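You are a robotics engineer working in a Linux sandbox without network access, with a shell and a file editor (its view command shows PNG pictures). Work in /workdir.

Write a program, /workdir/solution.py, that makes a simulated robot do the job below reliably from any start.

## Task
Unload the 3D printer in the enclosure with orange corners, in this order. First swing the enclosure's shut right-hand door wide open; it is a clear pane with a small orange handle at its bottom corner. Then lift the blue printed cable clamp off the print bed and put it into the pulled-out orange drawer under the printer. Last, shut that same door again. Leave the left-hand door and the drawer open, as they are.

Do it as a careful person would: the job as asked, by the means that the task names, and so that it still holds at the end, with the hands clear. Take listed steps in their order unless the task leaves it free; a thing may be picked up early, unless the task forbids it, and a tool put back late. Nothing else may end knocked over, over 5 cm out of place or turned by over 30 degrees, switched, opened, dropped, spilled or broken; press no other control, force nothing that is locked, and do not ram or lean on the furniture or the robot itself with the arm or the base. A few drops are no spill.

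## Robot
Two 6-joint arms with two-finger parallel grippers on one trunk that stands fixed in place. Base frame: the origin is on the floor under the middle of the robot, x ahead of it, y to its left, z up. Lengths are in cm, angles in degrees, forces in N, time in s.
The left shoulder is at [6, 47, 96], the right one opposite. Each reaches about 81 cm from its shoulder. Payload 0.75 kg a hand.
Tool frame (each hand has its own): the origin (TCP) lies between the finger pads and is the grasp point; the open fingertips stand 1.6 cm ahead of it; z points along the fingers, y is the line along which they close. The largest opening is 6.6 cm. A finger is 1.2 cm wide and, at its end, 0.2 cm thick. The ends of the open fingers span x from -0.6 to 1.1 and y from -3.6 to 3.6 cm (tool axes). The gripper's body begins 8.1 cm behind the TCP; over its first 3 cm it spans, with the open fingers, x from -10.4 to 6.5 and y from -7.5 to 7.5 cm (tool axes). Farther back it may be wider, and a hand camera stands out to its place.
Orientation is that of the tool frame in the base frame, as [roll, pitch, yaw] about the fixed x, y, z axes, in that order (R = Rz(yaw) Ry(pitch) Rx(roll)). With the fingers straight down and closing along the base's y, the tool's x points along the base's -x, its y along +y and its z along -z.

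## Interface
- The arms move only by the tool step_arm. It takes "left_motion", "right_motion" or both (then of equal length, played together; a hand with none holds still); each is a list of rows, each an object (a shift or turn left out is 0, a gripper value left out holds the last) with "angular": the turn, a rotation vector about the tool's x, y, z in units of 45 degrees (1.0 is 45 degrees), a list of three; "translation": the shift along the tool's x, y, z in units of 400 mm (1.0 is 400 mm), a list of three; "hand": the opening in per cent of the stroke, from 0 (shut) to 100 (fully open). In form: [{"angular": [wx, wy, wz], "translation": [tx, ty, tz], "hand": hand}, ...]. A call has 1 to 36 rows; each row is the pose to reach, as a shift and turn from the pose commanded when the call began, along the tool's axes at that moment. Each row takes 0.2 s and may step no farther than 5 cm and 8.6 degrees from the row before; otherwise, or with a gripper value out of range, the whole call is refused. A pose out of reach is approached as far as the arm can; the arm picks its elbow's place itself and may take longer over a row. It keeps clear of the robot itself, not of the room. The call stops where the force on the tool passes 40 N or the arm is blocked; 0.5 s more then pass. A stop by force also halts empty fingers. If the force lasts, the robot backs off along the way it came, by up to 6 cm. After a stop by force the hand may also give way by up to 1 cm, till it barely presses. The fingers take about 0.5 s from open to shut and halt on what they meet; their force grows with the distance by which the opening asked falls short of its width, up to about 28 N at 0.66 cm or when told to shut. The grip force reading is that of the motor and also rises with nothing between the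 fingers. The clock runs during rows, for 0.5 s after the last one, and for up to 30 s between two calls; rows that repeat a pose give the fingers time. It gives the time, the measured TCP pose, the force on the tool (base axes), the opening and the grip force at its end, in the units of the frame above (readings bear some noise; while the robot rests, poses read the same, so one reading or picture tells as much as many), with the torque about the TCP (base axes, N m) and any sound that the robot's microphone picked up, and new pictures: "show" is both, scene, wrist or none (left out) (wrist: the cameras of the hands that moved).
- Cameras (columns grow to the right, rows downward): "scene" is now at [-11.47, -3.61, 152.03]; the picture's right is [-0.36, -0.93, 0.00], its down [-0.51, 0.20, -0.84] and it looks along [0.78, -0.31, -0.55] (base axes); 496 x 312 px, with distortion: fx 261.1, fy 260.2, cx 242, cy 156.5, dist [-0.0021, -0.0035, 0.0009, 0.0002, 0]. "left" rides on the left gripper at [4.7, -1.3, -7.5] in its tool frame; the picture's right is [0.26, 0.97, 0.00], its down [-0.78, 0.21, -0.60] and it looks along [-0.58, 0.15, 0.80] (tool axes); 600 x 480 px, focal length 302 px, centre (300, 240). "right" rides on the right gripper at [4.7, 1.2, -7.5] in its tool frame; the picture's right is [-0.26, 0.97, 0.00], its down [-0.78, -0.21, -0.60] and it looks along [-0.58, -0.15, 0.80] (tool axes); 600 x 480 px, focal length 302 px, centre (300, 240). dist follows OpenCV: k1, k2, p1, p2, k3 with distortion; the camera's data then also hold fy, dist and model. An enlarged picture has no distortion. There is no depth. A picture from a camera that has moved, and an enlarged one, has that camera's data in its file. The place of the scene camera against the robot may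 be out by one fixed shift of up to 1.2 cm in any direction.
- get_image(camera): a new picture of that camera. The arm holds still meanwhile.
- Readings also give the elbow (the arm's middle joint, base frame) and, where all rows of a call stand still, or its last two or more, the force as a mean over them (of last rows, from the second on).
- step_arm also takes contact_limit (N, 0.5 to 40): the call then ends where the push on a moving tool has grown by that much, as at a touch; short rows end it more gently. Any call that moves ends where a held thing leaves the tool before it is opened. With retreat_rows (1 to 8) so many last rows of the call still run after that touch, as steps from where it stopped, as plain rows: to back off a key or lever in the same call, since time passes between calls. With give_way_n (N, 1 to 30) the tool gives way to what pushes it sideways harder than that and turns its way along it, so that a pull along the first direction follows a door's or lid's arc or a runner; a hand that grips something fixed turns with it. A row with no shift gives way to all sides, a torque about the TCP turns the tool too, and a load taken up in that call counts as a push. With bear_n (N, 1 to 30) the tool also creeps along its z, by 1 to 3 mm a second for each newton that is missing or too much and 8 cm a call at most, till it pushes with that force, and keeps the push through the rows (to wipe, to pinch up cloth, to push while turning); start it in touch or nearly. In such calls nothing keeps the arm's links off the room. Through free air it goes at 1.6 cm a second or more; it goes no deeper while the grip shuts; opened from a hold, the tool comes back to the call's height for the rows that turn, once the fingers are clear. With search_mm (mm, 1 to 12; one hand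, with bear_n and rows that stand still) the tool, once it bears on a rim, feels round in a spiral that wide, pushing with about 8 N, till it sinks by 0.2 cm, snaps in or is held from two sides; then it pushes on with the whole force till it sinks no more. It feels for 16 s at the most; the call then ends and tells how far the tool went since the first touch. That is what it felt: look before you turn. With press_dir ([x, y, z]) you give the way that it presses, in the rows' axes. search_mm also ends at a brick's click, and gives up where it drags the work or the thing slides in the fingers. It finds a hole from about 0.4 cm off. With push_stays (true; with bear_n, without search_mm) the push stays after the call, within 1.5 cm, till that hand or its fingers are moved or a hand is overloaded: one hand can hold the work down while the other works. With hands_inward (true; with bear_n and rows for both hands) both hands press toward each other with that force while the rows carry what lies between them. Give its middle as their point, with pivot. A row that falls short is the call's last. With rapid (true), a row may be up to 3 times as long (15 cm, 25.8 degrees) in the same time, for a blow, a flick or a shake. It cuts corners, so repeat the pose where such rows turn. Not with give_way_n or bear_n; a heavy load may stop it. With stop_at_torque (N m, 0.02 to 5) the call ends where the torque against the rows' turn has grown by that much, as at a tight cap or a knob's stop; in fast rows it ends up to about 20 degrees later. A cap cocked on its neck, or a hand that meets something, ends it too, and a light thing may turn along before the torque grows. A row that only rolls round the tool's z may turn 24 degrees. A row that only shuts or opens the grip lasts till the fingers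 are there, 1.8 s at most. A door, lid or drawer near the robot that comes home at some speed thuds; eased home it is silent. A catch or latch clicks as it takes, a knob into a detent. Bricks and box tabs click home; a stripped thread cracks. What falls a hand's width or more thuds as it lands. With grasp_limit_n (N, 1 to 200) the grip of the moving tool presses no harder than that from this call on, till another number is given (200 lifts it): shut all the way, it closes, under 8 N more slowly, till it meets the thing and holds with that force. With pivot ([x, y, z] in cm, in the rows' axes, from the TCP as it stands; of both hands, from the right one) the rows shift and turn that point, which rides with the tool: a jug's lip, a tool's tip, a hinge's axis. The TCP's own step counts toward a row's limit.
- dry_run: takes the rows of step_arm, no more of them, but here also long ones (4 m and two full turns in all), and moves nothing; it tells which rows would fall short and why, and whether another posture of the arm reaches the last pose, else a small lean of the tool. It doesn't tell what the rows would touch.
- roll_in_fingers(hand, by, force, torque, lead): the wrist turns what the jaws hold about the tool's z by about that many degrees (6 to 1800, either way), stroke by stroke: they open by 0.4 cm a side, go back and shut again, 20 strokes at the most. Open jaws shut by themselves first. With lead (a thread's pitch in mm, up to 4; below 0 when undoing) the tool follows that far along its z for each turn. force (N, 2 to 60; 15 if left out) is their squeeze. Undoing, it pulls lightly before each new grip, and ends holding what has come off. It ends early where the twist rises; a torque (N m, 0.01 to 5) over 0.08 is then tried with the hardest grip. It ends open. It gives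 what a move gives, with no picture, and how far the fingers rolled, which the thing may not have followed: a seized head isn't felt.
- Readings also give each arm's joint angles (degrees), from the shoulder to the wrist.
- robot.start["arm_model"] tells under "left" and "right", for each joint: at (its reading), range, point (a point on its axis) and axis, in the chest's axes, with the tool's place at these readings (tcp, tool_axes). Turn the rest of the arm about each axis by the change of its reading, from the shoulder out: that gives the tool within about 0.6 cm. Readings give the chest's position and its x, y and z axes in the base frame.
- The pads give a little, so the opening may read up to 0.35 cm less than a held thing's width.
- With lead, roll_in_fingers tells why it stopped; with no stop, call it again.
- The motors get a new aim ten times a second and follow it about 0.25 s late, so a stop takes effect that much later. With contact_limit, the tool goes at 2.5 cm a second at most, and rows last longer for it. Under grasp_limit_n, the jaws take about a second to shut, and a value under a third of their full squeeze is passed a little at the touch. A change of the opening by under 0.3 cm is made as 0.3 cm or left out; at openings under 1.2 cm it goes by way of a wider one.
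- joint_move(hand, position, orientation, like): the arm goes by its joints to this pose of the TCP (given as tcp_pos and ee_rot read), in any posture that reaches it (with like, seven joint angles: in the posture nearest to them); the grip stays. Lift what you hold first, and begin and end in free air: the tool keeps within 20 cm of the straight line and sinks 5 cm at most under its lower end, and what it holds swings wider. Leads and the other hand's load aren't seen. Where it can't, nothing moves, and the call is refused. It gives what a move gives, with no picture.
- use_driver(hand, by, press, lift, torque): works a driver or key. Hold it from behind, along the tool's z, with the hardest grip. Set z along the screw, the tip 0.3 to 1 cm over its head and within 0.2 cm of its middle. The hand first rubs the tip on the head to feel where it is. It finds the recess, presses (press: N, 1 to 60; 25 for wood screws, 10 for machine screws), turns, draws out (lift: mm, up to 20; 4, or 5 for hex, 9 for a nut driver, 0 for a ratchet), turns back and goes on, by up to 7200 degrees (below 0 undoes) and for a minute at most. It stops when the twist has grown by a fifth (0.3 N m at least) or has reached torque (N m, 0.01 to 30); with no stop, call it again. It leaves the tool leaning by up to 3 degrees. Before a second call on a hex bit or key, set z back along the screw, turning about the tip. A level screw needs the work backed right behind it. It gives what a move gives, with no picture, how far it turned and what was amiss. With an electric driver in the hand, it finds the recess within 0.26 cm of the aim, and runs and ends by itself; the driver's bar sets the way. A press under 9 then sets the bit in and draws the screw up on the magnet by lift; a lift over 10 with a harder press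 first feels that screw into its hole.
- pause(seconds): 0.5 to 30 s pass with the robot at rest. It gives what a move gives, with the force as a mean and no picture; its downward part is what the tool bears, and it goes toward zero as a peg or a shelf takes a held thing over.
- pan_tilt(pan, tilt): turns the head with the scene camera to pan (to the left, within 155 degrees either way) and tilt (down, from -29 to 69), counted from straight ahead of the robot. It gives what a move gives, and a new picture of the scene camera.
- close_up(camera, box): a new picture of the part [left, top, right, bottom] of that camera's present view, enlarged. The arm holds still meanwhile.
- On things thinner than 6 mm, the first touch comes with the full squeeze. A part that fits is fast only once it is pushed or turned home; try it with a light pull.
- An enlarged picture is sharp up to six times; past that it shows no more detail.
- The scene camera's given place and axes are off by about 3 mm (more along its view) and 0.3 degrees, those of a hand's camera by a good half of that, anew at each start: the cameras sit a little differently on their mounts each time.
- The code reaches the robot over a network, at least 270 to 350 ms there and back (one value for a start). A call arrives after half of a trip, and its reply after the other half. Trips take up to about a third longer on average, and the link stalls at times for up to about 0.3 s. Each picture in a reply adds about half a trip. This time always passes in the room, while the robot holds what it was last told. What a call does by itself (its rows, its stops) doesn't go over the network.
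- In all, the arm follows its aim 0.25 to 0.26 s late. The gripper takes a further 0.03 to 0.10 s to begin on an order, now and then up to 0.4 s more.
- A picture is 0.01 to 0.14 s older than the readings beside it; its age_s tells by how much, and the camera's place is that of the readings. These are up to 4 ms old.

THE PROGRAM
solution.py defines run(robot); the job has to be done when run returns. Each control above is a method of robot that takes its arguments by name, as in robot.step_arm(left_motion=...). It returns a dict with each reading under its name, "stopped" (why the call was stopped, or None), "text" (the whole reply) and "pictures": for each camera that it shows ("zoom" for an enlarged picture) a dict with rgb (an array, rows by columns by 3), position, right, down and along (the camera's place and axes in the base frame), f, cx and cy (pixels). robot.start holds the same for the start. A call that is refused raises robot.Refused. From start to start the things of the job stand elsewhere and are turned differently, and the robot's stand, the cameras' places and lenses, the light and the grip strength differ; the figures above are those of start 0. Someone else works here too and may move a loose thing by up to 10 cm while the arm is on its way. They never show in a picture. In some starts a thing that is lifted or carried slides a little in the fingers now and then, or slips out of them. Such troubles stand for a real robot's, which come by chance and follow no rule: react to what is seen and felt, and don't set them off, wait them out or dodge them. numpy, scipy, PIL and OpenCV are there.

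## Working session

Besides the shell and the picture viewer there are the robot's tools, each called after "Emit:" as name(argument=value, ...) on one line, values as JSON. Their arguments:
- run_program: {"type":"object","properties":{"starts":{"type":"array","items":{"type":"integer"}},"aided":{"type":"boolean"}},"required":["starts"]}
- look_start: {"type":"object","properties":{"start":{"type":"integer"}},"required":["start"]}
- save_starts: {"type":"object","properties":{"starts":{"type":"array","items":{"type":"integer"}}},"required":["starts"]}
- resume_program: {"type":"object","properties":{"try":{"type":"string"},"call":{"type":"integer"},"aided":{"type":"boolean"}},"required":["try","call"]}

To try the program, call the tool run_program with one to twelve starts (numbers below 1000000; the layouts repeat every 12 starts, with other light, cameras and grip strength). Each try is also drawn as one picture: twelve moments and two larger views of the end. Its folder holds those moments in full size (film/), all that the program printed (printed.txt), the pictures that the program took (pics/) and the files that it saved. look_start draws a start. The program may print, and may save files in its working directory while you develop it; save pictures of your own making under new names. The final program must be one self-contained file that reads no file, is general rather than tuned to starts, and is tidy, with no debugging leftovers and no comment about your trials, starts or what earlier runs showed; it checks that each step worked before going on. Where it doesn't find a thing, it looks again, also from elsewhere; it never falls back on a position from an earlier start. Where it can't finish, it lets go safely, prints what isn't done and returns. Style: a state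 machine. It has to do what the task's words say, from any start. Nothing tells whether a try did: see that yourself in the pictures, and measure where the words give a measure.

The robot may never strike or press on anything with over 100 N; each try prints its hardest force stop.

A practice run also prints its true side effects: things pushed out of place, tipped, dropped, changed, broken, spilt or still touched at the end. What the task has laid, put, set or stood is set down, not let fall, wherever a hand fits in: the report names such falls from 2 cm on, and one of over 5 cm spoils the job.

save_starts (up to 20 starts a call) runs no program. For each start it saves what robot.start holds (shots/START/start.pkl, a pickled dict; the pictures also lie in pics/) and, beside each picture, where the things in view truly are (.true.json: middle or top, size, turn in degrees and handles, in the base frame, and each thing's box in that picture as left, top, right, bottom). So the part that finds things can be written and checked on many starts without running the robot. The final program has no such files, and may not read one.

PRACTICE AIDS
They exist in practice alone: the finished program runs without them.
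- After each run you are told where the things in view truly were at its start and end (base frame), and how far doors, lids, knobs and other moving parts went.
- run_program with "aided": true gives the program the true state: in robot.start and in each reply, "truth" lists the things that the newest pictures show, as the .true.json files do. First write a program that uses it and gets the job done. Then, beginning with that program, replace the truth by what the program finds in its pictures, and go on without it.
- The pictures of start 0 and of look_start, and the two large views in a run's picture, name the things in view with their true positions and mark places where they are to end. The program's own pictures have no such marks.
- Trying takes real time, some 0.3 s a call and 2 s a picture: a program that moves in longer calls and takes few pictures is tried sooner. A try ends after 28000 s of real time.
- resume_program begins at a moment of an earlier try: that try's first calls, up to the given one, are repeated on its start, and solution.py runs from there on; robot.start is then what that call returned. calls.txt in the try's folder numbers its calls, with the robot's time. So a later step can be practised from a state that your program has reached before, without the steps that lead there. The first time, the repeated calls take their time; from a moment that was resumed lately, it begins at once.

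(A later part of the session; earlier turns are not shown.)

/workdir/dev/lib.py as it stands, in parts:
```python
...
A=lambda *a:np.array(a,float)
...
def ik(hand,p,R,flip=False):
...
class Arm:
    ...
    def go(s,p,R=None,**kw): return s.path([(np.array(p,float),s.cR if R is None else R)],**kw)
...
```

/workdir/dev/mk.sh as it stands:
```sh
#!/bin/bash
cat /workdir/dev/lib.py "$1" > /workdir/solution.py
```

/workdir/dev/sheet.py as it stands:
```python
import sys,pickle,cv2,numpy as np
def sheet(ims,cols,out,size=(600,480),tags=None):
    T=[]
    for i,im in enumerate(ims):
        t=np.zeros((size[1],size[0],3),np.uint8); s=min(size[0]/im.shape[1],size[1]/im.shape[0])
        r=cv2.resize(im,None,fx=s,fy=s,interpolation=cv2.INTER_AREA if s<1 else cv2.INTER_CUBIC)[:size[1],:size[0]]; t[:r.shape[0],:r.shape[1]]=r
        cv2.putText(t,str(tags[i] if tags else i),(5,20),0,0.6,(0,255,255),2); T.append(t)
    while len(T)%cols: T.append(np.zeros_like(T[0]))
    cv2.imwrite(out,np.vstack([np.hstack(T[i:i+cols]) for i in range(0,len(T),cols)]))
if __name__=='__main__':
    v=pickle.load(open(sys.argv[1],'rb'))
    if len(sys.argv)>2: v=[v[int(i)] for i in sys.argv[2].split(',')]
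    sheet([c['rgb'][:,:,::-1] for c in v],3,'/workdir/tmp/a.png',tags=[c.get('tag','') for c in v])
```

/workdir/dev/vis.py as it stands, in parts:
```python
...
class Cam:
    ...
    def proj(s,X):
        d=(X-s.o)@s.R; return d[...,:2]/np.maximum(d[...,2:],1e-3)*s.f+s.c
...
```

View /workdir/tmp/a.png

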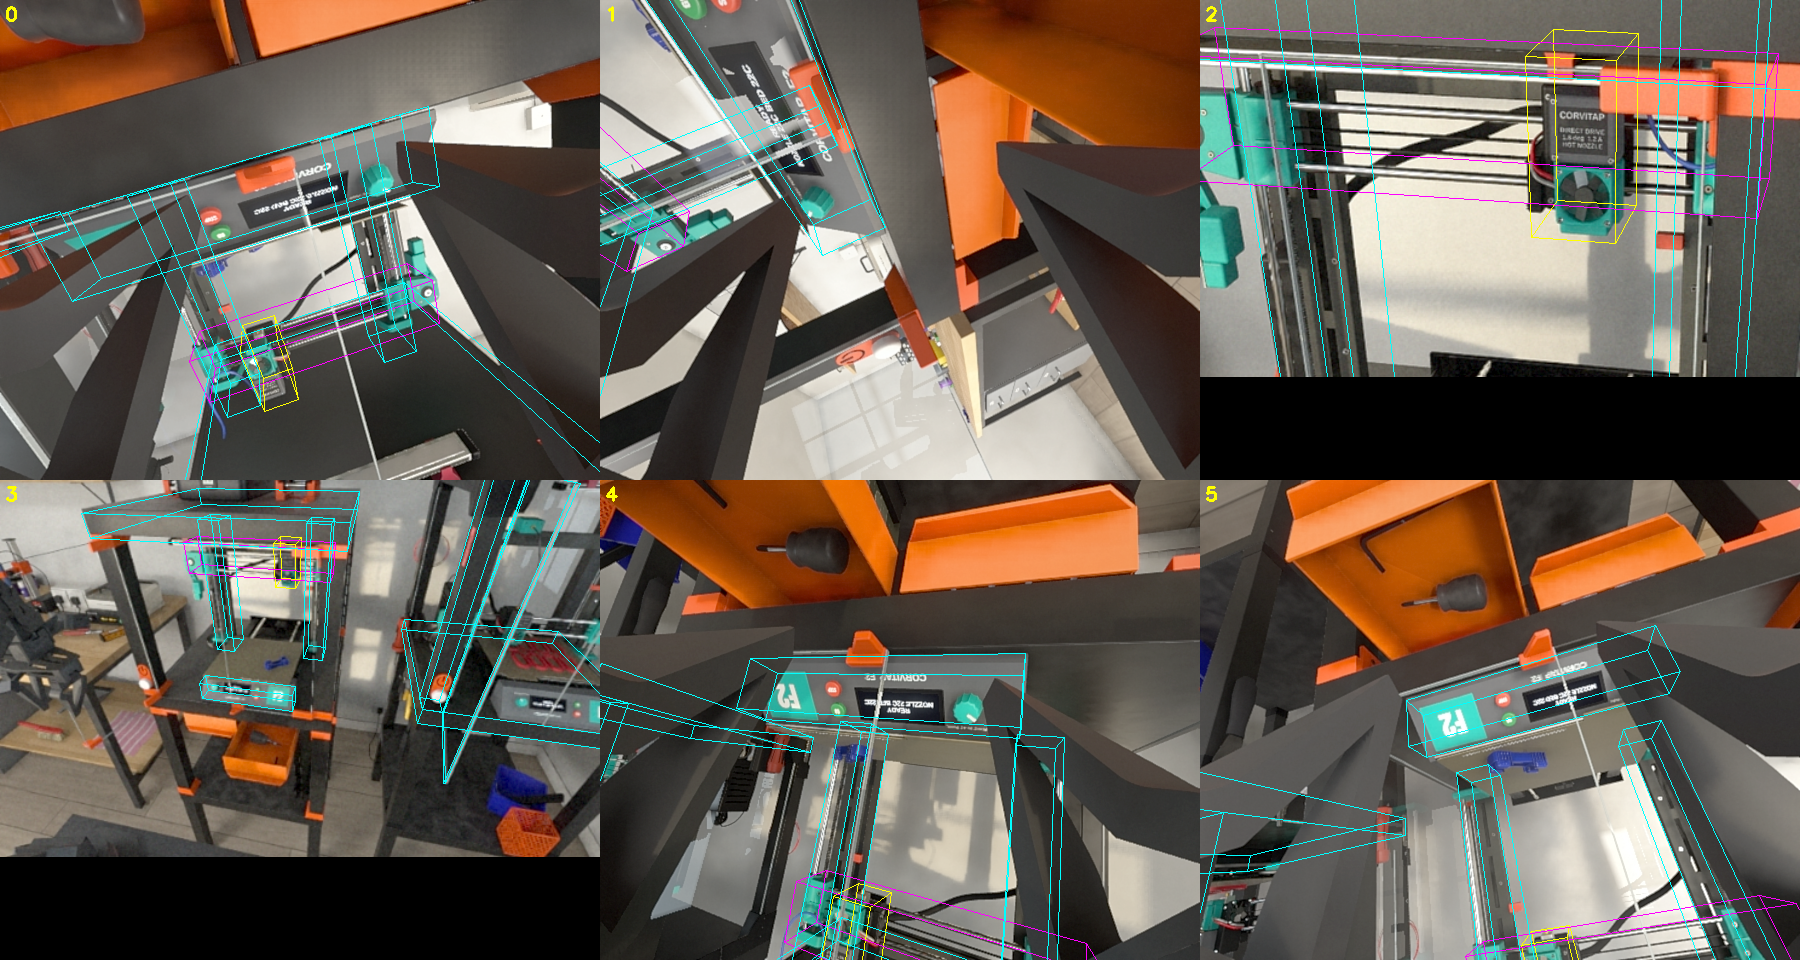

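```bash
cd /workdir
cd dev; cat > p1.py <<'E'
"""Unload the 3D printer: open the right door, put the clamp into the drawer, shut the door.

Lengths are in cm and angles in degrees. All planning is done in the enclosure's frame: its
origin is at the foot of the right door's hinge, x points into the enclosure, y to the left, z up.
"""
import itertools

import cv2
import numpy as np
from scipy.ndimage import map_coordinates
from scipy.optimize import least_squares
from scipy.spatial import ConvexHull
from scipy.spatial.transform import Rotation


# ------------------------------------------------------------------------------------ geometry

def vec(*values):
    return np.array(values, float)


def turn(axis, degrees):
    """Rotation matrices about the x (0), y (1) or z (2) axis."""
    angle = np.radians(np.asarray(degrees, float))
    i, j = (axis + 1) % 3, (axis + 2) % 3
    rot = np.zeros(angle.shape + (3, 3))
    rot[..., axis, axis] = 1
    rot[..., i, i] = rot[..., j, j] = np.cos(angle)
    rot[..., j, i] = np.sin(angle)
    rot[..., i, j] = -np.sin(angle)
    return rot


def apply(rot, v):
    return (rot @ np.asarray(v, float)[..., None])[..., 0]


def rotvec(rot):
    return Rotation.from_matrix(rot).as_rotvec(degrees=True)


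def from_rotvec(v):
    return Rotation.from_rotvec(v, degrees=True).as_matrix()


def aim(heading, dip, roll=0.0):
    """Tool axes with the fingers along this heading, dipped below the level and rolled."""
    return turn(2, heading) @ turn(1, 90 + np.asarray(dip, float)) @ turn(2, roll)


def grid(*axes):
    """One flat array per axis, which together hold every combination."""
    return np.array(list(itertools.product(*axes)), float).T


def corners(x0, x1, y0, y1, z0, z1):
    return grid((x0, x1), (y0, y1), (z0, z1)).T


def beads(start, end, count):
    return np.linspace(start, end, count, axis=-2)


# ------------------------------------------------------------- the furniture's and tool's sizes

BED_Z = 6.5
DRAWER_FLOOR_Z = -9.9
DOOR_WIDTH = 21.8

FIXED_BOXES = (
    (0.5, 55.6, -5.5, 49.7, -5.0, 0.0),         # table top
    (0.5, 55.6, -5.5, 49.7, 43.2, 62.0),        # roof and what stands on it
    (0.5, 5.7, -5.5, 0.0, -93.0, 43.2),         # right post
    (0.5, 5.7, 44.2, 49.7, -93.0, 43.2),        # left post
    (-1.0, 0.5, 45.7, 49.0, 3.0, 11.0),         # power button
    (5.0, 55.6, -5.0, -2.0, 0.0, 43.2),         # right pane
    (5.0, 55.6, 46.2, 49.2, 0.0, 43.2),         # left pane
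    (1.6, 6.0, 5.3, 32.2, 0.0, 3.6),            # printer's panel
    (2.7, 30.0, 5.3, 32.2, 0.0, BED_Z),         # print bed
    (22.5, 31.0, 8.5, 15.0, 26.5, 43.0),        # print head
    (27.0, 37.0, -2.0, 44.0, 27.5, 43.0),       # gantry
    (28.5, 39.0, 0.0, 7.5, 0.0, 43.0),          # right column
    (28.5, 39.0, 31.5, 44.0, 0.0, 43.0),        # left column
    (-1.8, 1.0, 21.8, 38.5, -10.2, -5.4),       # shut drawer
    (-14.8, 1.0, 4.0, 20.6, -10.3, DRAWER_FLOOR_Z),  # open drawer: floor, front and sides
    (-12.8, -12.4, 4.0, 20.6, -10.3, -5.5),
    (-12.8, 1.0, 4.0, 4.4, -10.3, -5.5),
    (-12.8, 1.0, 20.2, 20.6, -10.3, -5.5),
    (4.0, 60.0, -84.0, -27.5, -93.0, 62.0),     # the black enclosure
)
OTHER_DOORS = (  # hinge, turn, box in the door's frame
    ((0.0, 44.2), -105.0, (-0.5, 0.5, -22.0, 0.5, 0.0, 43.2)),
    ((0.0, 44.2), -105.0, (-3.0, 0.5, -22.0, -18.5, 0.0, 2.0)),
    ((4.6, -33.0), -99.0, (-0.6, 0.6, -22.2, 0.5, 3.5, 57.0)),
)
DOOR_BOXES = ((-0.3, 0.3, -0.5, DOOR_WIDTH, 0.3, 43.2), (-2.9, 0.3, 18.6, DOOR_WIDTH, 0.3, 1.7))
ROBOT_BOXES = ((-20.0, 17.0, -62.0, 62.0, 0.0, 84.0), (-24.0, -6.0, -9.0, 9.0, 84.0, 160.0))

UPPER_ARM, FOREARM, HAND = vec(5.955, 0, 30), 30.0, 19.97
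FULL_OPENING = 6.6
FINGERTIP = 1.6
FINGER_BALLS = np.array([  # x, y beyond the pad, z, radius
    (0.25, 0.1, 1.2, 0.5), (0.2, 0.4, -0.2, 0.8), (0.1, 0.8, -2.0, 1.2), (0.0, 1.4, -4.2, 1.7),
    (0.0, 2.1, -6.5, 2.1)])
HAND_BALLS = np.array(
    [(x, y, -9.8, 2.3) for x in (-1.4, 1.4) for y in (-5.4, -1.8, 1.8, 5.4)]
    + [(-8.2, 0, -10.6, 2.9), (-4.8, 0, -12.0, 2.5), (4.7, -1.2, -8.0, 1.9), (4.7, 1.2, -8.0, 1.9),
       (0, 0, -13.0, 3.3), (0, 0, -16.5, 3.3)])
FOREARM_RADII = vec(4.0, 3.6, 3.6, 3.6, 3.3, 3.3, 3.6, 4.2, 5.2)
UPPER_ARM_RADII = vec(4.5, 3.8, 3.8, 3.8, 4.5, 6.5)


def box_distance(points, boxes):
    """Signed distance of each point from the nearest of the axis-aligned boxes."""
    boxes = np.asarray(boxes, np.float32).reshape(-1, 3, 2)
    points = points.astype(np.float32)
    best = np.full(points.shape[:-1], np.inf, np.float32)
    for box in boxes:
        x, y, z = (np.maximum(box[k, 0] - points[..., k], points[..., k] - box[k, 1])
                   for k in range(3))
        outside = np.sqrt(np.maximum(x, 0) ** 2 + np.maximum(y, 0) ** 2 + np.maximum(z, 0) ** 2)
        best = np.minimum(best, outside + np.minimum(np.maximum(np.maximum(x, y), z), 0))
    return best


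def links(q):
    """Elbow and wrist, seen from the shoulder, and the tool's axes at joint angles q."""
    upper = turn(2, q[..., 0]) @ turn(1, q[..., 1])
    fore = upper @ turn(1, q[..., 2])
    elbow = upper @ UPPER_ARM
    tool = fore @ turn(2, q[..., 3]) @ turn(1, q[..., 4]) @ turn(2, q[..., 5])
    return elbow, elbow + FOREARM * fore[..., 2], tool


class ArmModel:
    """An arm's kinematics and clearances in the enclosure's frame, in true joint angles."""

    def __init__(self, shoulder, limits, site):
        self.shoulder = shoulder
        self.low, self.high = limits[:, 0] + 8, limits[:, 1] - 8
        self.low[4] = 14    # the wrist stays bent one way, off its singular posture
        self.low[2] = 28    # the elbow is never quite straight
        self.site = np.array(site, float)   # the enclosure's x, y, z and yaw in the base frame
        self.offsets = np.zeros(6)          # true joint angles less their readings
        self.tip = np.zeros(3)              # true TCP less the nominal one, in tool axes
        self.other_arm = None               # the idle arm's balls: centres (base frame), radii

    def from_base(self, points):
        return (points - self.site[:3]) @ turn(2, self.site[3])

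    def to_base(self, points):
        return points @ turn(2, self.site[3]).T + self.site[:3]

    def pose(self, q):
        _, wrist, rot = links(np.asarray(q, float))
        tcp = self.shoulder + wrist + rot @ (self.tip + vec(0, 0, HAND))
        return self.from_base(tcp), turn(2, -self.site[3]) @ rot

    def solve(self, tcp, rot):
        """Joint angles for tool poses; NaN where a pose is out of reach."""
        rot = turn(2, self.site[3]) @ rot
        w = self.to_base(tcp) - rot @ (self.tip + vec(0, 0, HAND)) - self.shoulder
        upper, kink = np.linalg.norm(UPPER_ARM), np.arctan2(UPPER_ARM[0], UPPER_ARM[2])
        cosine = ((w ** 2).sum(-1) - upper ** 2 - FOREARM ** 2) / (2 * upper * FOREARM)
        bend = np.arccos(np.clip(cosine, -1, 1))
        lift = (np.arctan2(np.hypot(w[..., 0], w[..., 1]), w[..., 2])
                - np.arctan2(FOREARM * np.sin(bend), upper + FOREARM * np.cos(bend)))
        waist = np.arctan2(w[..., 1], w[..., 0])
        m = turn(1, -np.degrees(lift + bend)) @ turn(2, -np.degrees(waist)) @ rot
        q = np.degrees(np.stack([
            waist, lift - kink, bend + kink, np.arctan2(m[..., 1, 2], m[..., 0, 2]),
            np.arccos(np.clip(m[..., 2, 2], -1, 1)), np.arctan2(m[..., 2, 1], -m[..., 2, 0])], -1))
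        return np.where(((q < self.low) | (q > self.high)).any(-1, keepdims=True), np.nan, q)

    def balls(self, q, opening):
        """Balls that cover the fingers, the hand, the forearm and the upper arm, in that order."""
        elbow, wrist, rot = links(q)
        finger = FINGER_BALLS + vec(0, opening / 2, 0, 0)
        tool = np.r_[finger, finger * vec(1, -1, 1, 1), HAND_BALLS]
        reach = tool[:, :3] + self.tip + vec(0, 0, HAND)
        centres = np.concatenate([
            wrist[:, None] + reach @ rot.transpose(0, 2, 1),
            beads(wrist, elbow, len(FOREARM_RADII)),
            beads(elbow * 5 / 6, elbow * 0, len(UPPER_ARM_RADII))], 1)
        return centres + self.shoulder, np.r_[tool[:, 3], FOREARM_RADII, UPPER_ARM_RADII]

    def clearance(self, q, door, opening, working=False):
        """Least gap to the surroundings for each posture; -inf for one that is out of reach.

        While the hand is working, its fingers are meant to be close to things: their ends are
        not counted, nor is their gap to the door.
        """
        shape = q.shape[:-1]
        q, door = q.reshape(-1, 6), np.broadcast_to(door, shape).ravel()
        result = np.full(len(q), -np.inf)
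        valid = ~np.isnan(q[:, 0])
        in_base, radii = self.balls(q[valid], opening)
        points = self.from_base(in_base)
        gap = box_distance(points, FIXED_BOXES)
        for hinge, angle, box in OTHER_DOORS:
            gap = np.minimum(gap, box_distance((points - vec(*hinge, 0)) @ turn(2, angle), box))
        door_gap = box_distance(points @ turn(2, door[valid]), DOOR_BOXES)
        fingers = 2 * len(FINGER_BALLS)
        tool = fingers + len(HAND_BALLS)
        if working:
            door_gap[:, :fingers] = np.inf
            gap[:, :fingers] += np.tile(vec(np.inf, np.inf, 1.5, 1.0, 0.5), 2)
        gap = np.minimum(np.minimum(gap, door_gap), box_distance(in_base, ROBOT_BOXES))
        gap[:, :tool] = np.minimum(gap[:, :tool], self.own_gap(in_base, radii, tool))
        if self.other_arm is not None:
            centres, other_radii = self.other_arm
            for centre, radius in zip(centres[fingers::2], other_radii[fingers::2]):
                gap = np.minimum(gap, np.linalg.norm(in_base - centre, axis=-1) - radius - 2)
        result[valid] = (gap - radii).min(1)
        return result.reshape(shape)

    def own_gap(self, centres, radii, tool):
        """Distance of the tool's balls from the arm's own links, from mid-forearm to its foot."""
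        own = np.concatenate([centres[:, tool + 4:], centres[:, -1:] - vec(0, 0, 9)], 1)
        own_radii = np.r_[radii[tool + 4:], 9.0] - 2
        apart = np.linalg.norm(centres[:, :tool, None] - own[:, None], axis=-1)
        return (apart - own_radii).min(-1)
E
cat > t1.py <<'E'
from p1 import *
import pickle,time
np.set_printoptions(precision=1,suppress=True,linewidth=200)
LIM=np.array([[-175,175],[-104,70],[2,178],[-175,175],[-105,126],[-175,175]],float)
STANDS=[(54.4,-19.6),(49.4,-19.6),(49.4,-14.6),(49.4,-9.6),(44.4,-24.6),(44.4,5.4),(49.4,10.4)]
def arm(h,s): return ArmModel(vec(6,47 if h=='L' else -47,96),LIM.copy(),(*s,93,0))
if __name__=='__main__':
    d=pickle.load(open('../shots/7/start.pkl','rb'))['pictures']['scene']
    for u,v in [(100,284),(370,259)]:
        r=d['along']+d['right']*(u-d['cx'])/d['f']+d['down']*(v-d['cy'])/d['f']; print('beam',d['position']+r*(83.3-d['position'][2])/r[2])
    TH=np.arange(0,131,10.)
    for s in STANDS:
        for h in 'LR':
            m=arm(h,s); out=[];out2=[]
            for th in TH:
                rel,dip,roll=grid(np.arange(-40,41,10),(15,20,25),(-90,90))
                q=m.solve(turn(2,th)@vec(-2.4,21,.9)+0*rel[:,None],aim(th+rel,dip,roll)); out.append(m.clearance(q,th,2.5,True).max())
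                rel,dip,roll,z=grid(np.arange(-40,41,10),(20,30,40,50),(0,180),(4,8,14))
                q=m.solve(apply(turn(2,th),np.c_[0*z,21+0*z,z]),aim(th-90+rel,dip,roll)); out2.append(m.clearance(q,th,4,True).max())
            print(s,h,'pinch',np.array(out)); print('               cage ',np.array(out2))
E
python3 t1.py
```

```text
beam [20.8 35.3 83.3]
beam [ 18.9 -43.9  83.3]
(54.4, -19.6) L pinch [ 5.1  5.4  5.3  5.5  5.5 -inf -inf -inf -inf -inf -inf -inf -inf -inf]
               cage  [ 1.5  2.   3.5  3.5  3.5  3.5  3.5  3.5  3.5  3.5 -inf -inf -inf -inf]
(54.4, -19.6) R pinch [ 3.5  4.6  5.3  5.5  5.5  5.5  5.5  5.5  5.5  5.5  5.5  4.4  2.  -1.4]
               cage  [-inf -inf -inf  3.5  3.5  3.5  3.5  3.5  3.5  3.5  3.5  3.5  3.5  3.5]
(49.4, -19.6) L pinch [ 4.7  5.4  5.3  5.5  5.5  5.5 -inf -inf -inf -inf -inf -inf -inf -inf]
               cage  [ 0.2  3.5  3.5  3.5  3.5  3.5  3.5  3.5  3.5  3.5 -inf -inf -inf -inf]
(49.4, -19.6) R pinch [3.5 4.9 5.3 5.5 5.5 5.5 5.5 5.5 5.5 5.5 5.5 4.4 2.4 0.9]
               cage  [-inf -inf -inf  3.5  3.5  3.5  3.5  3.5  3.5  3.5  3.5  3.5  3.5  3.5]
(49.4, -14.6) L pinch [ 5.1  5.4  5.3  5.5  5.5  5.5 -inf -inf -inf -inf -inf -inf -inf -inf]
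               cage  [ 1.7  3.5  3.5  3.5  3.5  3.5  3.5  3.5  3.5  3.5  3.5 -inf -inf -inf]
(49.4, -14.6) R pinch [ 3.4  4.6  5.3  5.5  5.5  5.5  5.5  5.5  5.5  5.5  5.5  4.4  1.  -1.1]
               cage  [-inf -inf -inf  3.5  3.5  3.5  3.5  3.5  3.5  3.5  3.5  3.5  3.5  3.5]
(49.4, -9.6) L pinch [ 5.1  5.4  5.3  5.5  5.5  5.5  5.5 -inf -inf -inf -inf -inf -inf -inf]
               cage  [ 3.3  3.4  3.5  3.5  3.5  3.5  3.5  3.5  3.5  3.5  3.5  3.5 -inf -inf]
(49.4, -9.6) R pinch [ 3.3  4.5  5.3  5.5  5.5  5.5  5.5  5.5  5.5  5.5  5.5  4.4 -0.7 -2.5]
               cage  [-inf -inf -inf -inf  3.5  3.5  3.5  3.5  3.5  3.5  3.5  3.5  3.5  3.5]
(44.4, -24.6) L pinch [ 3.4  4.9  5.3  5.5  5.5 -inf -inf -inf -inf -inf -inf -inf -inf -inf]
               cage  [-1.9  1.7  3.5  3.5  3.5  3.5  3.5  3.5  3.5 -inf -inf -inf -inf -inf]
(44.4, -24.6) R pinch [5.1 5.4 5.3 5.5 5.5 5.5 5.5 5.5 5.5 5.5 5.5 4.4 3.4 2.2]
               cage  [-inf  3.5  3.5  3.5  3.5  3.5  3.5  3.5  3.5  3.5  3.5  3.5  3.5  3.5]
(44.4, 5.4) L pinch [ 4.6  4.9  5.3  5.5  5.5  5.5  5.5  5.5  5.5 -inf -inf -inf -inf -inf]
               cage  [3.5 3.5 3.5 3.5 3.5 3.5 3.5 3.5 3.5 3.5 3.5 3.5 3.5 3.5]
(44.4, 5.4) R pinch [-inf -inf  2.5  5.5  5.5  5.5  5.5  5.5  5.5  5.5  5.5  4.3 -0.7 -2.6]
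               cage  [-inf -inf -inf -inf -inf -inf -inf  3.5  3.5  3.5  3.5  3.5  3.5  3.5]
(49.4, 10.4) L pinch [ 5.1  5.4  5.3  5.5  5.5  5.5  5.5  5.5  5.5  5.5 -inf -inf -inf -inf]
               cage  [3.5 3.5 3.5 3.5 3.5 3.5 3.5 3.5 3.5 3.5 3.5 3.5 3.5 3.5]
(49.4, 10.4) R pinch [-inf -inf -inf -inf  5.5  5.5  5.5  5.5  5.5  5.5  5.5  4.4 -0.7 -2.6]
               cage  [-inf -inf -inf -inf -inf -inf -inf  3.5  3.5  3.5  3.5  3.5  3.5  3.5]
```

```bash
cd /workdir/dev; sed -i 's/ROBOT_BOXES = ((-20.0, 17.0,/ROBOT_BOXES = ((-20.0, 21.0,/' p1.py; cat > t2.py <<'E'
from t1 import *
CL={0:(8.6,23.7,-105),1:(13.8,12.7,-140),2:(8.6,28,-108),3:(9.5,15,-43),4:(17.1,28,-154),5:(6.5,26,-127),6:(10.6,17.8,-66),7:(10.8,21.3,26),8:(14.3,24.1,58),9:(14.4,16.3,-77),10:(11,18.5,64),11:(14.3,21.8,-90)}
ST={0:0,1:6,2:1,3:1,4:5,5:1,6:2,7:3,8:4,9:5,10:5,11:4}
def best(m,x,y,yaw,door,lean=(0,),tilts=(-45,-30,-15,0,15,30,45)):
    side,tilt,ln=grid((0,180),tilts,lean)
    R=turn(2,yaw+90+side)@turn(0,ln)@turn(1,180+tilt)
    q=m.solve(vec(x,y,8.3)+0*side[:,None],R); c=m.clearance(q,door,5,True); k=c.argmax()
    return c[k],tilt[k],ln[k],q[k]
if __name__=='__main__':
    for n,(x,y,yaw) in CL.items():
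        s=STANDS[ST[n]]
        print(n,s,(x,y,yaw),*[f"| {h} "+' '.join('%.1f(%d)'%best(arm(h,s),x,y,yaw,d)[:2] for d in (105,115,125)) for h in 'LR'])
    for s in STANDS:
        for h in 'LR':
            if h=='R' and s[1]>0: continue
            m=arm(h,s)
            print(s,h,'worst over yaw, door 122; rows x=7,13,19,24; cols y=10,16,22,29:',*[np.array([min(best(m,x,y,yaw,122,(-20,0,20))[0] for yaw in range(0,180,30)) for y in (10,16,22,29)]) for x in (7,13,19,24)])
E
python3 t2.py
```

```text
0 (54.4, -19.6) (8.6, 23.7, -105) | L -inf(-45) -inf(-45) -inf(-45) | R -inf(-45) -inf(-45) -inf(-45)
1 (49.4, 10.4) (13.8, 12.7, -140) | L 3.9(30) 3.9(30) 3.9(30) | R -inf(-45) -inf(-45) -inf(-45)
2 (49.4, -19.6) (8.6, 28, -108) | L -1.5(-45) -1.5(-45) -1.5(-45) | R -inf(-45) -inf(-45) -inf(-45)
3 (49.4, -19.6) (9.5, 15, -43) | L -inf(-45) -inf(-45) -inf(-45) | R -3.5(-45) -3.7(-45) -0.8(-45)
4 (44.4, 5.4) (17.1, 28, -154) | L 4.1(15) 4.1(15) 4.1(15) | R -inf(-45) -inf(-45) -inf(-45)
5 (49.4, -19.6) (6.5, 26, -127) | L -2.7(-45) -2.7(-45) -2.7(-45) | R -inf(-45) -inf(-45) -inf(-45)
6 (49.4, -14.6) (10.6, 17.8, -66) | L -inf(-45) -inf(-45) -inf(-45) | R -inf(-45) -inf(-45) -inf(-45)
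7 (49.4, -9.6) (10.8, 21.3, 26) | L -2.3(45) -2.3(45) -2.3(45) | R -inf(-45) -inf(-45) -inf(-45)
8 (44.4, -24.6) (14.3, 24.1, 58) | L -inf(-45) -inf(-45) -inf(-45) | R -inf(-45) -inf(-45) -inf(-45)
9 (44.4, 5.4) (14.4, 16.3, -77) | L 4.1(15) 4.1(15) 4.1(15) | R -inf(-45) -inf(-45) -inf(-45)
10 (44.4, 5.4) (11, 18.5, 64) | L 4.0(-15) 4.0(-15) 4.0(-15) | R -inf(-45) -inf(-45) -inf(-45)
11 (44.4, -24.6) (14.3, 21.8, -90) | L -inf(-45) -inf(-45) -inf(-45) | R -inf(-45) -inf(-45) -inf(-45)
(54.4, -19.6) L worst over yaw, door 122; rows x=7,13,19,24; cols y=10,16,22,29: [-inf -inf -inf -inf] [-inf -inf -inf -inf] [-inf -inf -inf -inf] [-inf -inf -inf -inf]
(54.4, -19.6) R worst over yaw, door 122; rows x=7,13,19,24; cols y=10,16,22,29: [-inf -inf -inf -inf] [-inf -inf -inf -inf] [-inf -inf -inf -inf] [-inf -inf -inf -inf]
(49.4, -19.6) L worst over yaw, door 122; rows x=7,13,19,24; cols y=10,16,22,29: [-inf -inf -inf -inf] [-inf -inf -inf -inf] [-inf -inf -inf -inf] [-inf -inf -inf -inf]
(49.4, -19.6) R worst over yaw, door 122; rows x=7,13,19,24; cols y=10,16,22,29: [-inf -inf -inf -inf] [-inf -inf -inf -inf] [-inf -inf -inf -inf] [-inf -inf -inf -inf]
(49.4, -14.6) L worst over yaw, door 122; rows x=7,13,19,24; cols y=10,16,22,29: [-inf -inf -inf -1.8] [-inf -inf -inf -inf] [-inf -inf -inf -inf] [-inf -inf -inf -inf]
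(49.4, -14.6) R worst over yaw, door 122; rows x=7,13,19,24; cols y=10,16,22,29: [-inf -inf -inf -inf] [-inf -inf -inf -inf] [-inf -inf -inf -inf] [-inf -inf -inf -inf]
(49.4, -9.6) L worst over yaw, door 122; rows x=7,13,19,24; cols y=10,16,22,29: [-inf -inf  1.1  2. ] [-inf -inf -inf -inf] [-inf -inf -inf -inf] [-inf -inf -inf -inf]
(49.4, -9.6) R worst over yaw, door 122; rows x=7,13,19,24; cols y=10,16,22,29: [-inf -inf -inf -inf] [-inf -inf -inf -inf] [-inf -inf -inf -inf] [-inf -inf -inf -inf]
(44.4, -24.6) L worst over yaw, door 122; rows x=7,13,19,24; cols y=10,16,22,29: [-inf -inf -inf -3.7] [-inf -inf -inf -inf] [-inf -inf -inf -inf] [-inf -inf -inf -inf]
(44.4, -24.6) R worst over yaw, door 122; rows x=7,13,19,24; cols y=10,16,22,29: [ 0.   1.1 -2.3 -inf] [-4.4 -inf -inf -inf] [-inf -inf -inf -inf] [-inf -inf -inf -inf]
(44.4, 5.4) L worst over yaw, door 122; rows x=7,13,19,24; cols y=10,16,22,29: [2.9 4.1 4.1 4.1] [2.8 2.9 4.  4.1] [-inf -inf  2.9  2.9] [-inf -inf -inf -inf]
(49.4, 10.4) L worst over yaw, door 122; rows x=7,13,19,24; cols y=10,16,22,29: [2.9 4.  4.1 4.1] [-inf  2.9  2.9  2.9] [-inf -inf -inf -inf] [-inf -inf -inf -inf]
```

```bash
cd /workdir
cat > dev/e3.py <<'E'
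def run(robot):
    a=Arm(robot,'left'); out=[]
    robot.pan_tilt(pan=55,tilt=30)
    for t,p,R,hand in [('a',A(22,62,118),aim(55,70,90),100),('b',A(22,66,118),aim(55,80,0),100),('c',A(22,66,118),aim(55,80,-90),100),('d',A(30,74,120),aim(20,20,0),100),('e',A(30,74,120),aim(20,20,-60),0),('f',A(10,82,122),aim(90,10,0),0)]:
        print(t,ik('left',p,R))
        a.go(p,R,hold=3,hand=hand)
        c=robot.get_image(camera='scene')['pictures']['scene']; u,v=proj(c,a.p-10*a.R[:,2])
        z=robot.close_up(camera='scene',box=[int(u-70),int(v-48),int(u+70),int(v+48)])['pictures']['zoom']
        z.update(tag=t,p=a.p,R=a.R,q=a.q,w=a.w); out.append(z)
        if t in 'df': c.update(tag='s'+t,p=a.p,R=a.R,q=a.q,w=a.w); out.append(c)
        if t in 'e': 
            c=robot.get_image(camera='left')['pictures']['left']; c.update(tag='w'+t,p=a.p,R=a.R,q=a.q,w=a.w); out.append(c)
    pickle.dump(out,open('views.pkl','wb'))
E
dev/mk.sh dev/e3.py
```

```text
(no output)
```

Emit:
run_program(starts=[8])

```text
start 8: the program ran to its end; ended at 33 s after 20 calls; force stops 0; side effects: none; picture: runs/006_start8/film.png
truly, at the start (base frame, cm): orange enclosure right door middle [44.4, -13.9, 114.6], turned to 0.0 degrees (shut 0.0, open 130.0); blue cable clamp middle [58.7, -0.5, 100.5], turned 58.0 degrees; orange tool drawer middle [40.3, -12.4, 84.0], slid to 13.0 (shut 0.0, open 16.0); orange enclosure left door middle [34.1, 22.4, 114.6], turned to 105.0 degrees (shut 0.0, open 130.0); black enclosure left door middle [39.3, -56.1, 123.0], turned to 99.0 degrees (shut 0.0, open 130.0); orange enclosure power button middle [44.0, 22.7, 97.9], slid to -0.0 (shut 0.0, open 0.3); black enclosure power button middle [48.6, -55.0, 102.6], slid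 to -0.0 (shut 0.0, open 0.3); pink nozzle label middle [51.4, -52.4, 136.6], turned -90.0 degrees; hex key middle [36.0, -12.2, 83.3], turned -86.0 degrees; stubby screwdriver middle [42.5, -12.2, 84.7], turned -95.0 degrees; filament feed tube middle [70.3, -20.2, 129.8]; orange enclosure printer dial middle [47.7, 3.4, 96.9], turned to -50.0 degrees (shut -50.0, open 50.0); textured steel sheet middle [60.2, -5.1, 99.5], turned -90.0 degrees
truly, at the end (base frame, cm): orange enclosure right door middle [44.4, -13.9, 114.6], turned to 0.0 degrees (shut 0.0, open 130.0); blue cable clamp middle [58.7, -0.5, 100.5], turned 58.0 degrees; orange tool drawer middle [40.3, -12.4, 84.0], slid to 13.0 (shut 0.0, open 16.0); black enclosure left door middle [39.3, -56.1, 123.0], turned to 99.0 degrees (shut 0.0, open 130.0); black enclosure power button middle [48.6, -55.0, 102.6], slid to -0.0 (shut 0.0, open 0.3); hex key middle [36.0, -12.2, 83.3], turned -86.0 degrees; stubby screwdriver middle [42.5, -12.2, 84.7], turned -95.0 degrees; orange enclosure printer dial middle [47.7, 3.4, 96.9], turned to -50.0 degrees (shut -50.0, open 50.0); textured steel sheet middle [60.2, -5.1, 99.5], turned -90.0 degrees
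truly, parts that move: orange enclosure right door turns from 0 (shut) to 130 (open) degrees: 0 at the start, 0 to 0 on the way, 0 at the end; orange tool drawer slides from 0 (shut) to 160 (open) mm: 130 at the start, 130 to 130 on the way, 130 at the end; orange enclosure left door turns from 0 (shut) to 130 (open) degrees: 105 at the start, 105 to 105 on the way, 105 at the end; black enclosure left door turns from 0 (shut) to 130 (open) degrees: 99 at the start, 99 to 99 on the way, 99 at the end; orange enclosure power button slides from 0 (shut) to 3 (open) mm: -0 at the start, -0 to -0 on the way, -0 at the end; black enclosure power button slides from 0 (shut) to 3 (open) mm: -0 at the start, -0 to -0 on the way, -0 at the end; orange enclosure printer dial turns from -50 (shut) to 50 (open) degrees: -50 at the start, -50 to -50 on the way, -50 at the end
a [ 37.9  -34.16  99.33   5.8   95.62  74.44]
mv t=5.0 p=[ 22.05  62.22 117.93] off=[ 0.05  0.22 -0.07] rot_off=[-0.61  0.18  0.2 ] F=[ 6.8  2.7 11.4] w=6.6 g=0.2 q=[-38.8 -33.6   0.   99.   -5.2  95.9 -75. ] stop=None
b [ 49.07 -22.98  89.98   1.05 103.05  -5.6 ]
mv t=10.2 p=[ 21.9   65.91 117.91] off=[-0.1  -0.09 -0.09] rot_off=[-0.09 -0.3  -0.35] F=[ -4.   -6.9 -11.7] w=6.6 g=0.1 q=[-49.4 -23.4   0.   90.5  -0.7 102.8   5. ] stop=None
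c [ 49.07 -22.98  89.98   1.05 103.05 -95.6 ]
mv t=15.4 p=[ 21.93  65.94 117.91] off=[-0.07 -0.06 -0.09] rot_off=[-0.48 -0.16 -0.  ] F=[-2.  -2.1 -3.1] w=6.6 g=0.1 q=[-49.5 -23.1   0.   90.2  -0.5 103.1  95.2] stop=None
d [ 72.81 -27.21 114.48 -63.78  56.56  72.48]
mv t=22.0 p=[ 29.81  73.91 119.61] off=[-0.19 -0.09 -0.39] rot_off=[-0.54 -0.21  0.1 ] F=[  1.3 -10.4  -7.7] w=6.6 g=0.0 q=[-73.3 -27.5   0.  115.4  64.3  56.8 -72.8] stop=None
e [ 72.81 -27.21 114.48 -63.78  56.56  12.48]
mv t=26.7 p=[ 29.83  73.95 119.69] off=[-0.17 -0.05 -0.31] rot_off=[-0.51 -0.16 -0.07] F=[ 1.3 -6.  -4.9] w=0.0 g=19.8 q=[-73.4 -27.3   0.  115.1  64.4  57.2 -13. ] stop=None
f [ 75.38 -38.6  124.19  45.25  20.49 -45.97]
mv t=32.1 p=[  9.91  82.16 121.6 ] off=[-0.09  0.16 -0.4 ] rot_off=[-0.59 -0.51 -0.05] F=[3.6 2.1 7.1] w=0.0 g=20.8 q=[-76.  -38.3   0.  124.3 -43.3  20.1  44.7] stop=None
```

```bash
cd /workdir/dev; cat > g5.py <<'E'
from t1 import *
from sheet import sheet
from vis import Cam
V=pickle.load(open('../runs/006_start8/views.pkl','rb')); ims=[]
m=ArmModel(vec(6,47,96),LIM.copy(),(0,0,0,0))
for v in V:
    c=Cam(v); sc=1.2; im=cv2.resize(v['rgb'][:,:,::-1],None,fx=sc,fy=sc,interpolation=cv2.INTER_CUBIC); im=(255*(im/255.)**.6).astype(np.uint8)
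    if v['tag'][0]!='w':
        c.o=c.o+vec(-.8,.75,-.2)
        q=v['q'][[0,1,3,4,5,6]]*vec(-1,1,1,-1,1,-1); C,r=m.balls(q[None],v['w'])
        if v['tag'][0]=='s':
            for p,rr in zip(C[0],r): cv2.circle(im,tuple((c.proj(p)*sc).astype(int).tolist()),int(sc*c.f[0]*rr/((p-c.o)@c.R[:,2])),(0,255,0),1)
        else:
            b=corners(-10.4,6.5,-7.5,7.5,-11.1,-8.1)@v['R'].T+v['p']
            for i in range(8):
                for j in range(i):
                    if bin(i^j).count('1')==1: cv2.line(im,*[tuple((q*sc).astype(int).tolist()) for q in c.proj(b[[i,j]])],(0,255,255),1)
            for k,col in enumerate([(0,0,255),(0,255,0),(255,0,0)]): cv2.line(im,*[tuple((q*sc).astype(int).tolist()) for q in c.proj(np.array([v['p'],v['p']+2*v['R'][:,k]]))],col,1)
    ims.append(im)
sheet(ims,3,'../tmp/a.png',size=(595,375),tags=[v['tag'] for v in V])
E
python3 g5.py
```

```text
(no output)
```

View /workdir/tmp/a.png

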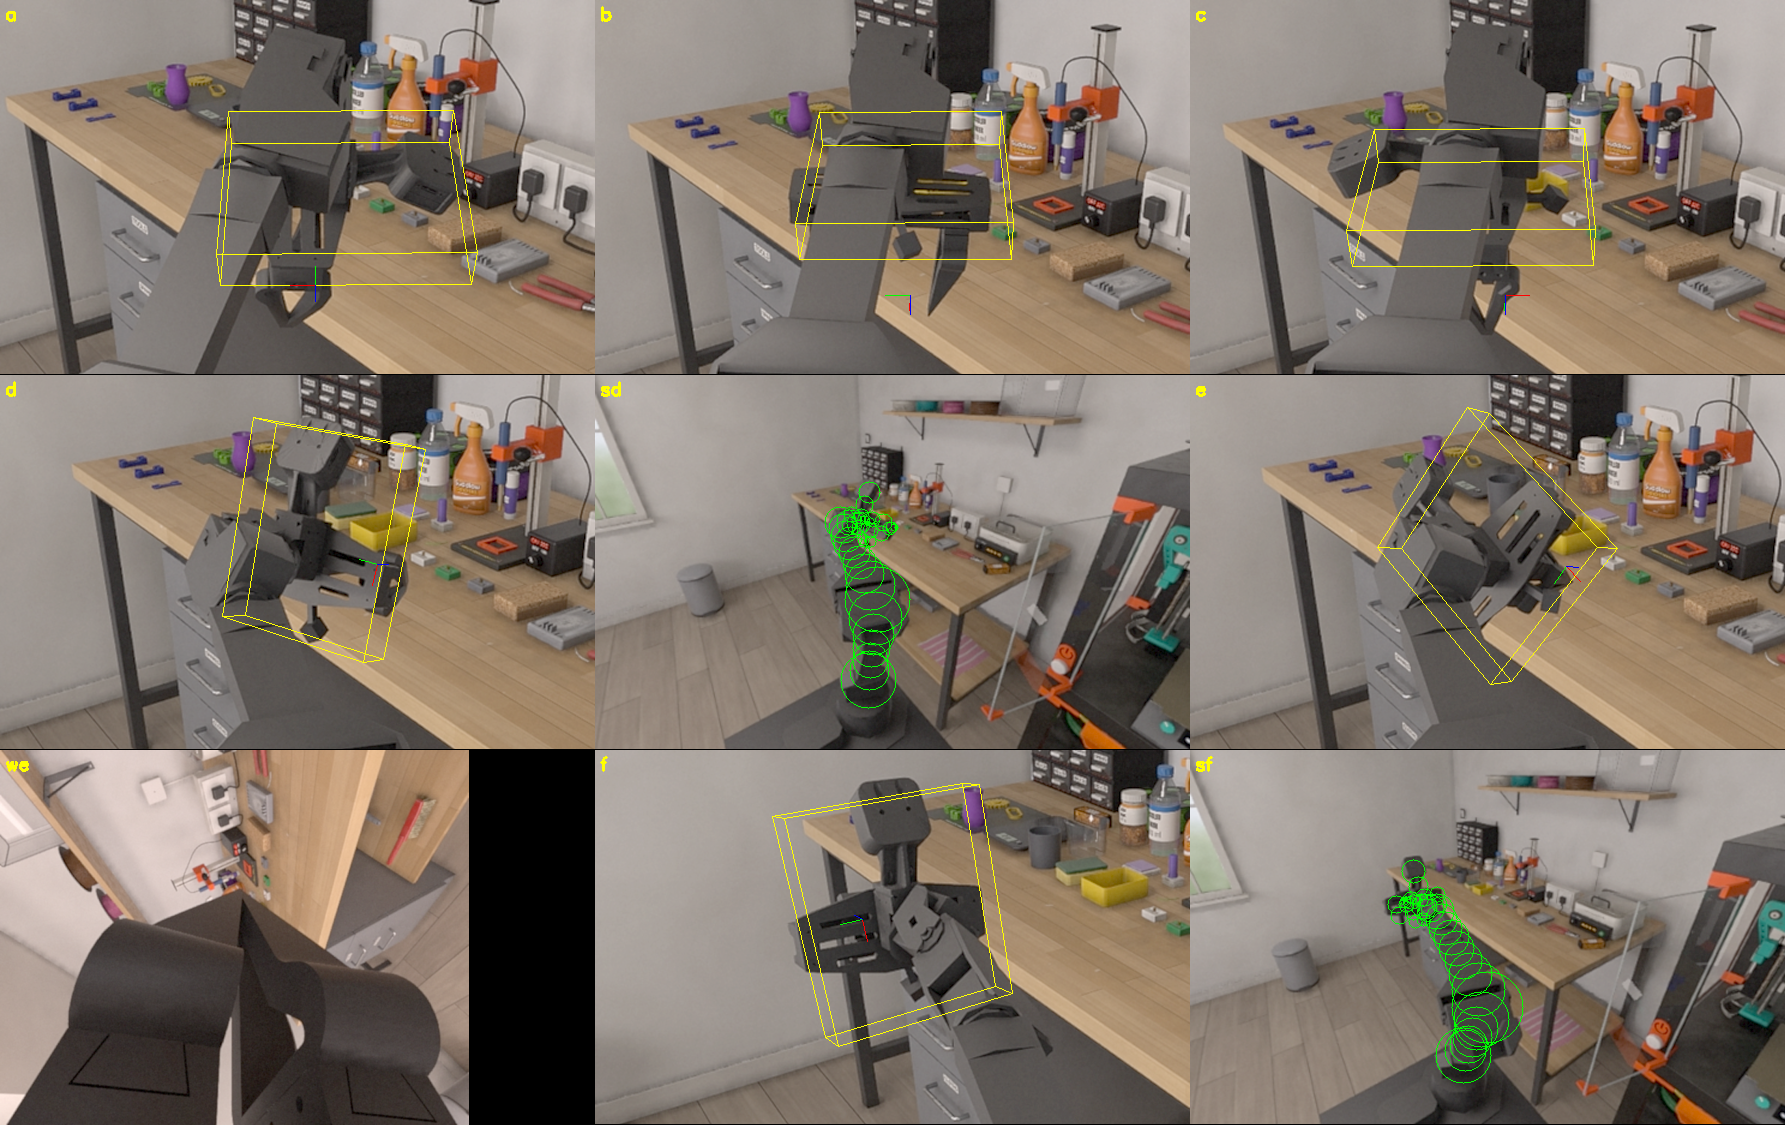

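```bash
cd /workdir/dev; python3 - <<'E'
s=open('p1.py').read()
s=s.replace('''    (1.6, 6.0, 5.3, 32.2, 0.0, 3.6),            # printer's panel
    (2.7, 30.0, 5.3, 32.2, 0.0, BED_Z),         # print bed
''','''    (1.6, 6.0, 5.3, 32.2, 0.0, 3.5),            # printer's panel, with its keys and dial
    (2.4, 6.0, 5.3, 32.2, 0.0, 5.1),
    (4.7, 30.0, 5.3, 32.2, 0.0, BED_Z),         # print bed and its tab
    (2.6, 5.0, 21.5, 29.5, 6.2, BED_Z),
''')
a=s.index('HAND_BALLS'); b=s.index('def box_distance')
s=s[:a]+'''HAND_BALLS = np.array(  # the rail, the bracket, the wrist
    [(0, y, -8.6, r) for y, r in ((-5.6, 2.4), (-2.8, 2.8), (0, 3.0), (2.8, 2.8), (5.6, 2.4))]
    + [(-8.2, 0, -10.6, 2.9), (-4.8, 0, -12.0, 2.3), (0, 0, -13.0, 3.0), (0, 0, -16.5, 3.2)])
CAMERA_BALL = vec(5.3, 1.35, -8.3, 1.4)
FOREARM_RADII = vec(3.6, 3.4, 3.3, 3.3, 3.3, 3.5, 3.8, 4.2, 4.6, 5.0, 5.3)
UPPER_ARM_RADII = np.full(8, 5.3)


'''+s[b:]
s=s.replace("tool = np.r_[finger, finger * vec(1, -1, 1, 1), HAND_BALLS]","camera = CAMERA_BALL * vec(1, -np.sign(self.shoulder[1]), 1, 1)\n        tool = np.r_[finger, finger * vec(1, -1, 1, 1), HAND_BALLS, [camera]]")
s=s.replace("tool = fingers + len(HAND_BALLS)","tool = fingers + len(HAND_BALLS) + 1").replace("elbow * 5 / 6, elbow * 0","elbow * 7 / 8, elbow * 0").replace("self.low[2] = 28 ","self.low[2] = 22 ").replace("tool + 4:","tool + 5:")
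open('p1.py','w').write(s)
E
cat > t3.py <<'E'
from t2 import *
def table(m,x,y,ax,door):
    psi,dip,off=grid(np.arange(-90,91,3),(20,24,28,32,36,40,45,50,60,70,80),(-2.5,0,2.5))
    z=BED_Z+.25+1.6*np.sin(np.radians(dip))+1.1*np.cos(np.radians(dip))
    p=np.c_[x+off*np.cos(np.radians(ax)),y+off*np.sin(np.radians(ax)),z]
    q=m.solve(p,aim(psi,dip)); c=m.clearance(q,door,5,True); mu=abs((psi-ax+90)%180-90)
    out=''
    for lim in (6,15,30,45,60,90):
        cc=np.where(mu<=lim,c,-np.inf); k=cc.argmax(); out+=f' {lim}:{cc[k]:.1f}(d{dip[k]:.0f},o{off[k]:.0f})' if cc[k]>-1 else f' {lim}:-'
    return out
if __name__=='__main__':
  for n,(x,y,yaw) in CL.items():
    s=STANDS[ST[n]]
    for h in 'LR':
        if s[1]<0: print(n,h,table(arm(h,s),x,y,yaw+90,128))
E
python3 t3.py
```

```text
0 L  6:3.1(d28,o-2) 15:3.4(d36,o-2) 30:3.5(d36,o-2) 45:3.5(d36,o-2) 60:3.5(d36,o-2) 90:3.5(d36,o-2)
0 R  6:- 15:- 30:- 45:3.1(d28,o-2) 60:3.1(d28,o-2) 90:3.1(d28,o-2)
2 L  6:0.4(d20,o-2) 15:1.5(d20,o-2) 30:2.4(d20,o-2) 45:2.5(d20,o-2) 60:2.6(d24,o-2) 90:2.6(d24,o-2)
2 R  6:- 15:- 30:- 45:2.9(d24,o-2) 60:3.1(d28,o-2) 90:3.3(d32,o-2)
3 L  6:- 15:- 30:- 45:- 60:1.4(d20,o0) 90:2.9(d24,o-2)
3 R  6:0.4(d32,o0) 15:1.9(d32,o-2) 30:3.5(d36,o0) 45:3.9(d50,o-2) 60:4.0(d50,o-2) 90:4.0(d50,o-2)
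5 L  6:- 15:-0.1(d20,o-2) 30:2.1(d20,o-2) 45:2.9(d24,o-2) 60:3.1(d28,o-2) 90:3.1(d28,o-2)
5 R  6:- 15:- 30:- 45:- 60:3.1(d28,o-2) 90:3.5(d36,o-2)
6 L  6:- 15:2.5(d24,o-2) 30:3.6(d40,o-2) 45:3.6(d40,o-2) 60:3.6(d40,o-2) 90:3.6(d40,o-2)
6 R  6:3.3(d32,o-2) 15:3.3(d32,o-2) 30:3.3(d32,o-2) 45:3.3(d32,o-2) 60:3.3(d32,o-2) 90:3.3(d32,o-2)
7 L  6:- 15:-0.3(d50,o-2) 30:1.1(d50,o-2) 45:2.6(d45,o-2) 60:3.7(d50,o-2) 90:4.0(d50,o0)
7 R  6:- 15:- 30:- 45:- 60:- 90:-
8 L  6:- 15:- 30:- 45:- 60:- 90:-
8 R  6:- 15:- 30:-1.0(d24,o2) 45:2.0(d40,o2) 60:2.9(d45,o2) 90:2.9(d45,o2)
11 L  6:- 15:- 30:- 45:- 60:- 90:-
11 R  6:2.9(d45,o-2) 15:3.8(d50,o-2) 30:3.8(d50,o-2) 45:3.8(d50,o-2) 60:3.8(d50,o-2) 90:3.8(d50,o-2)
```

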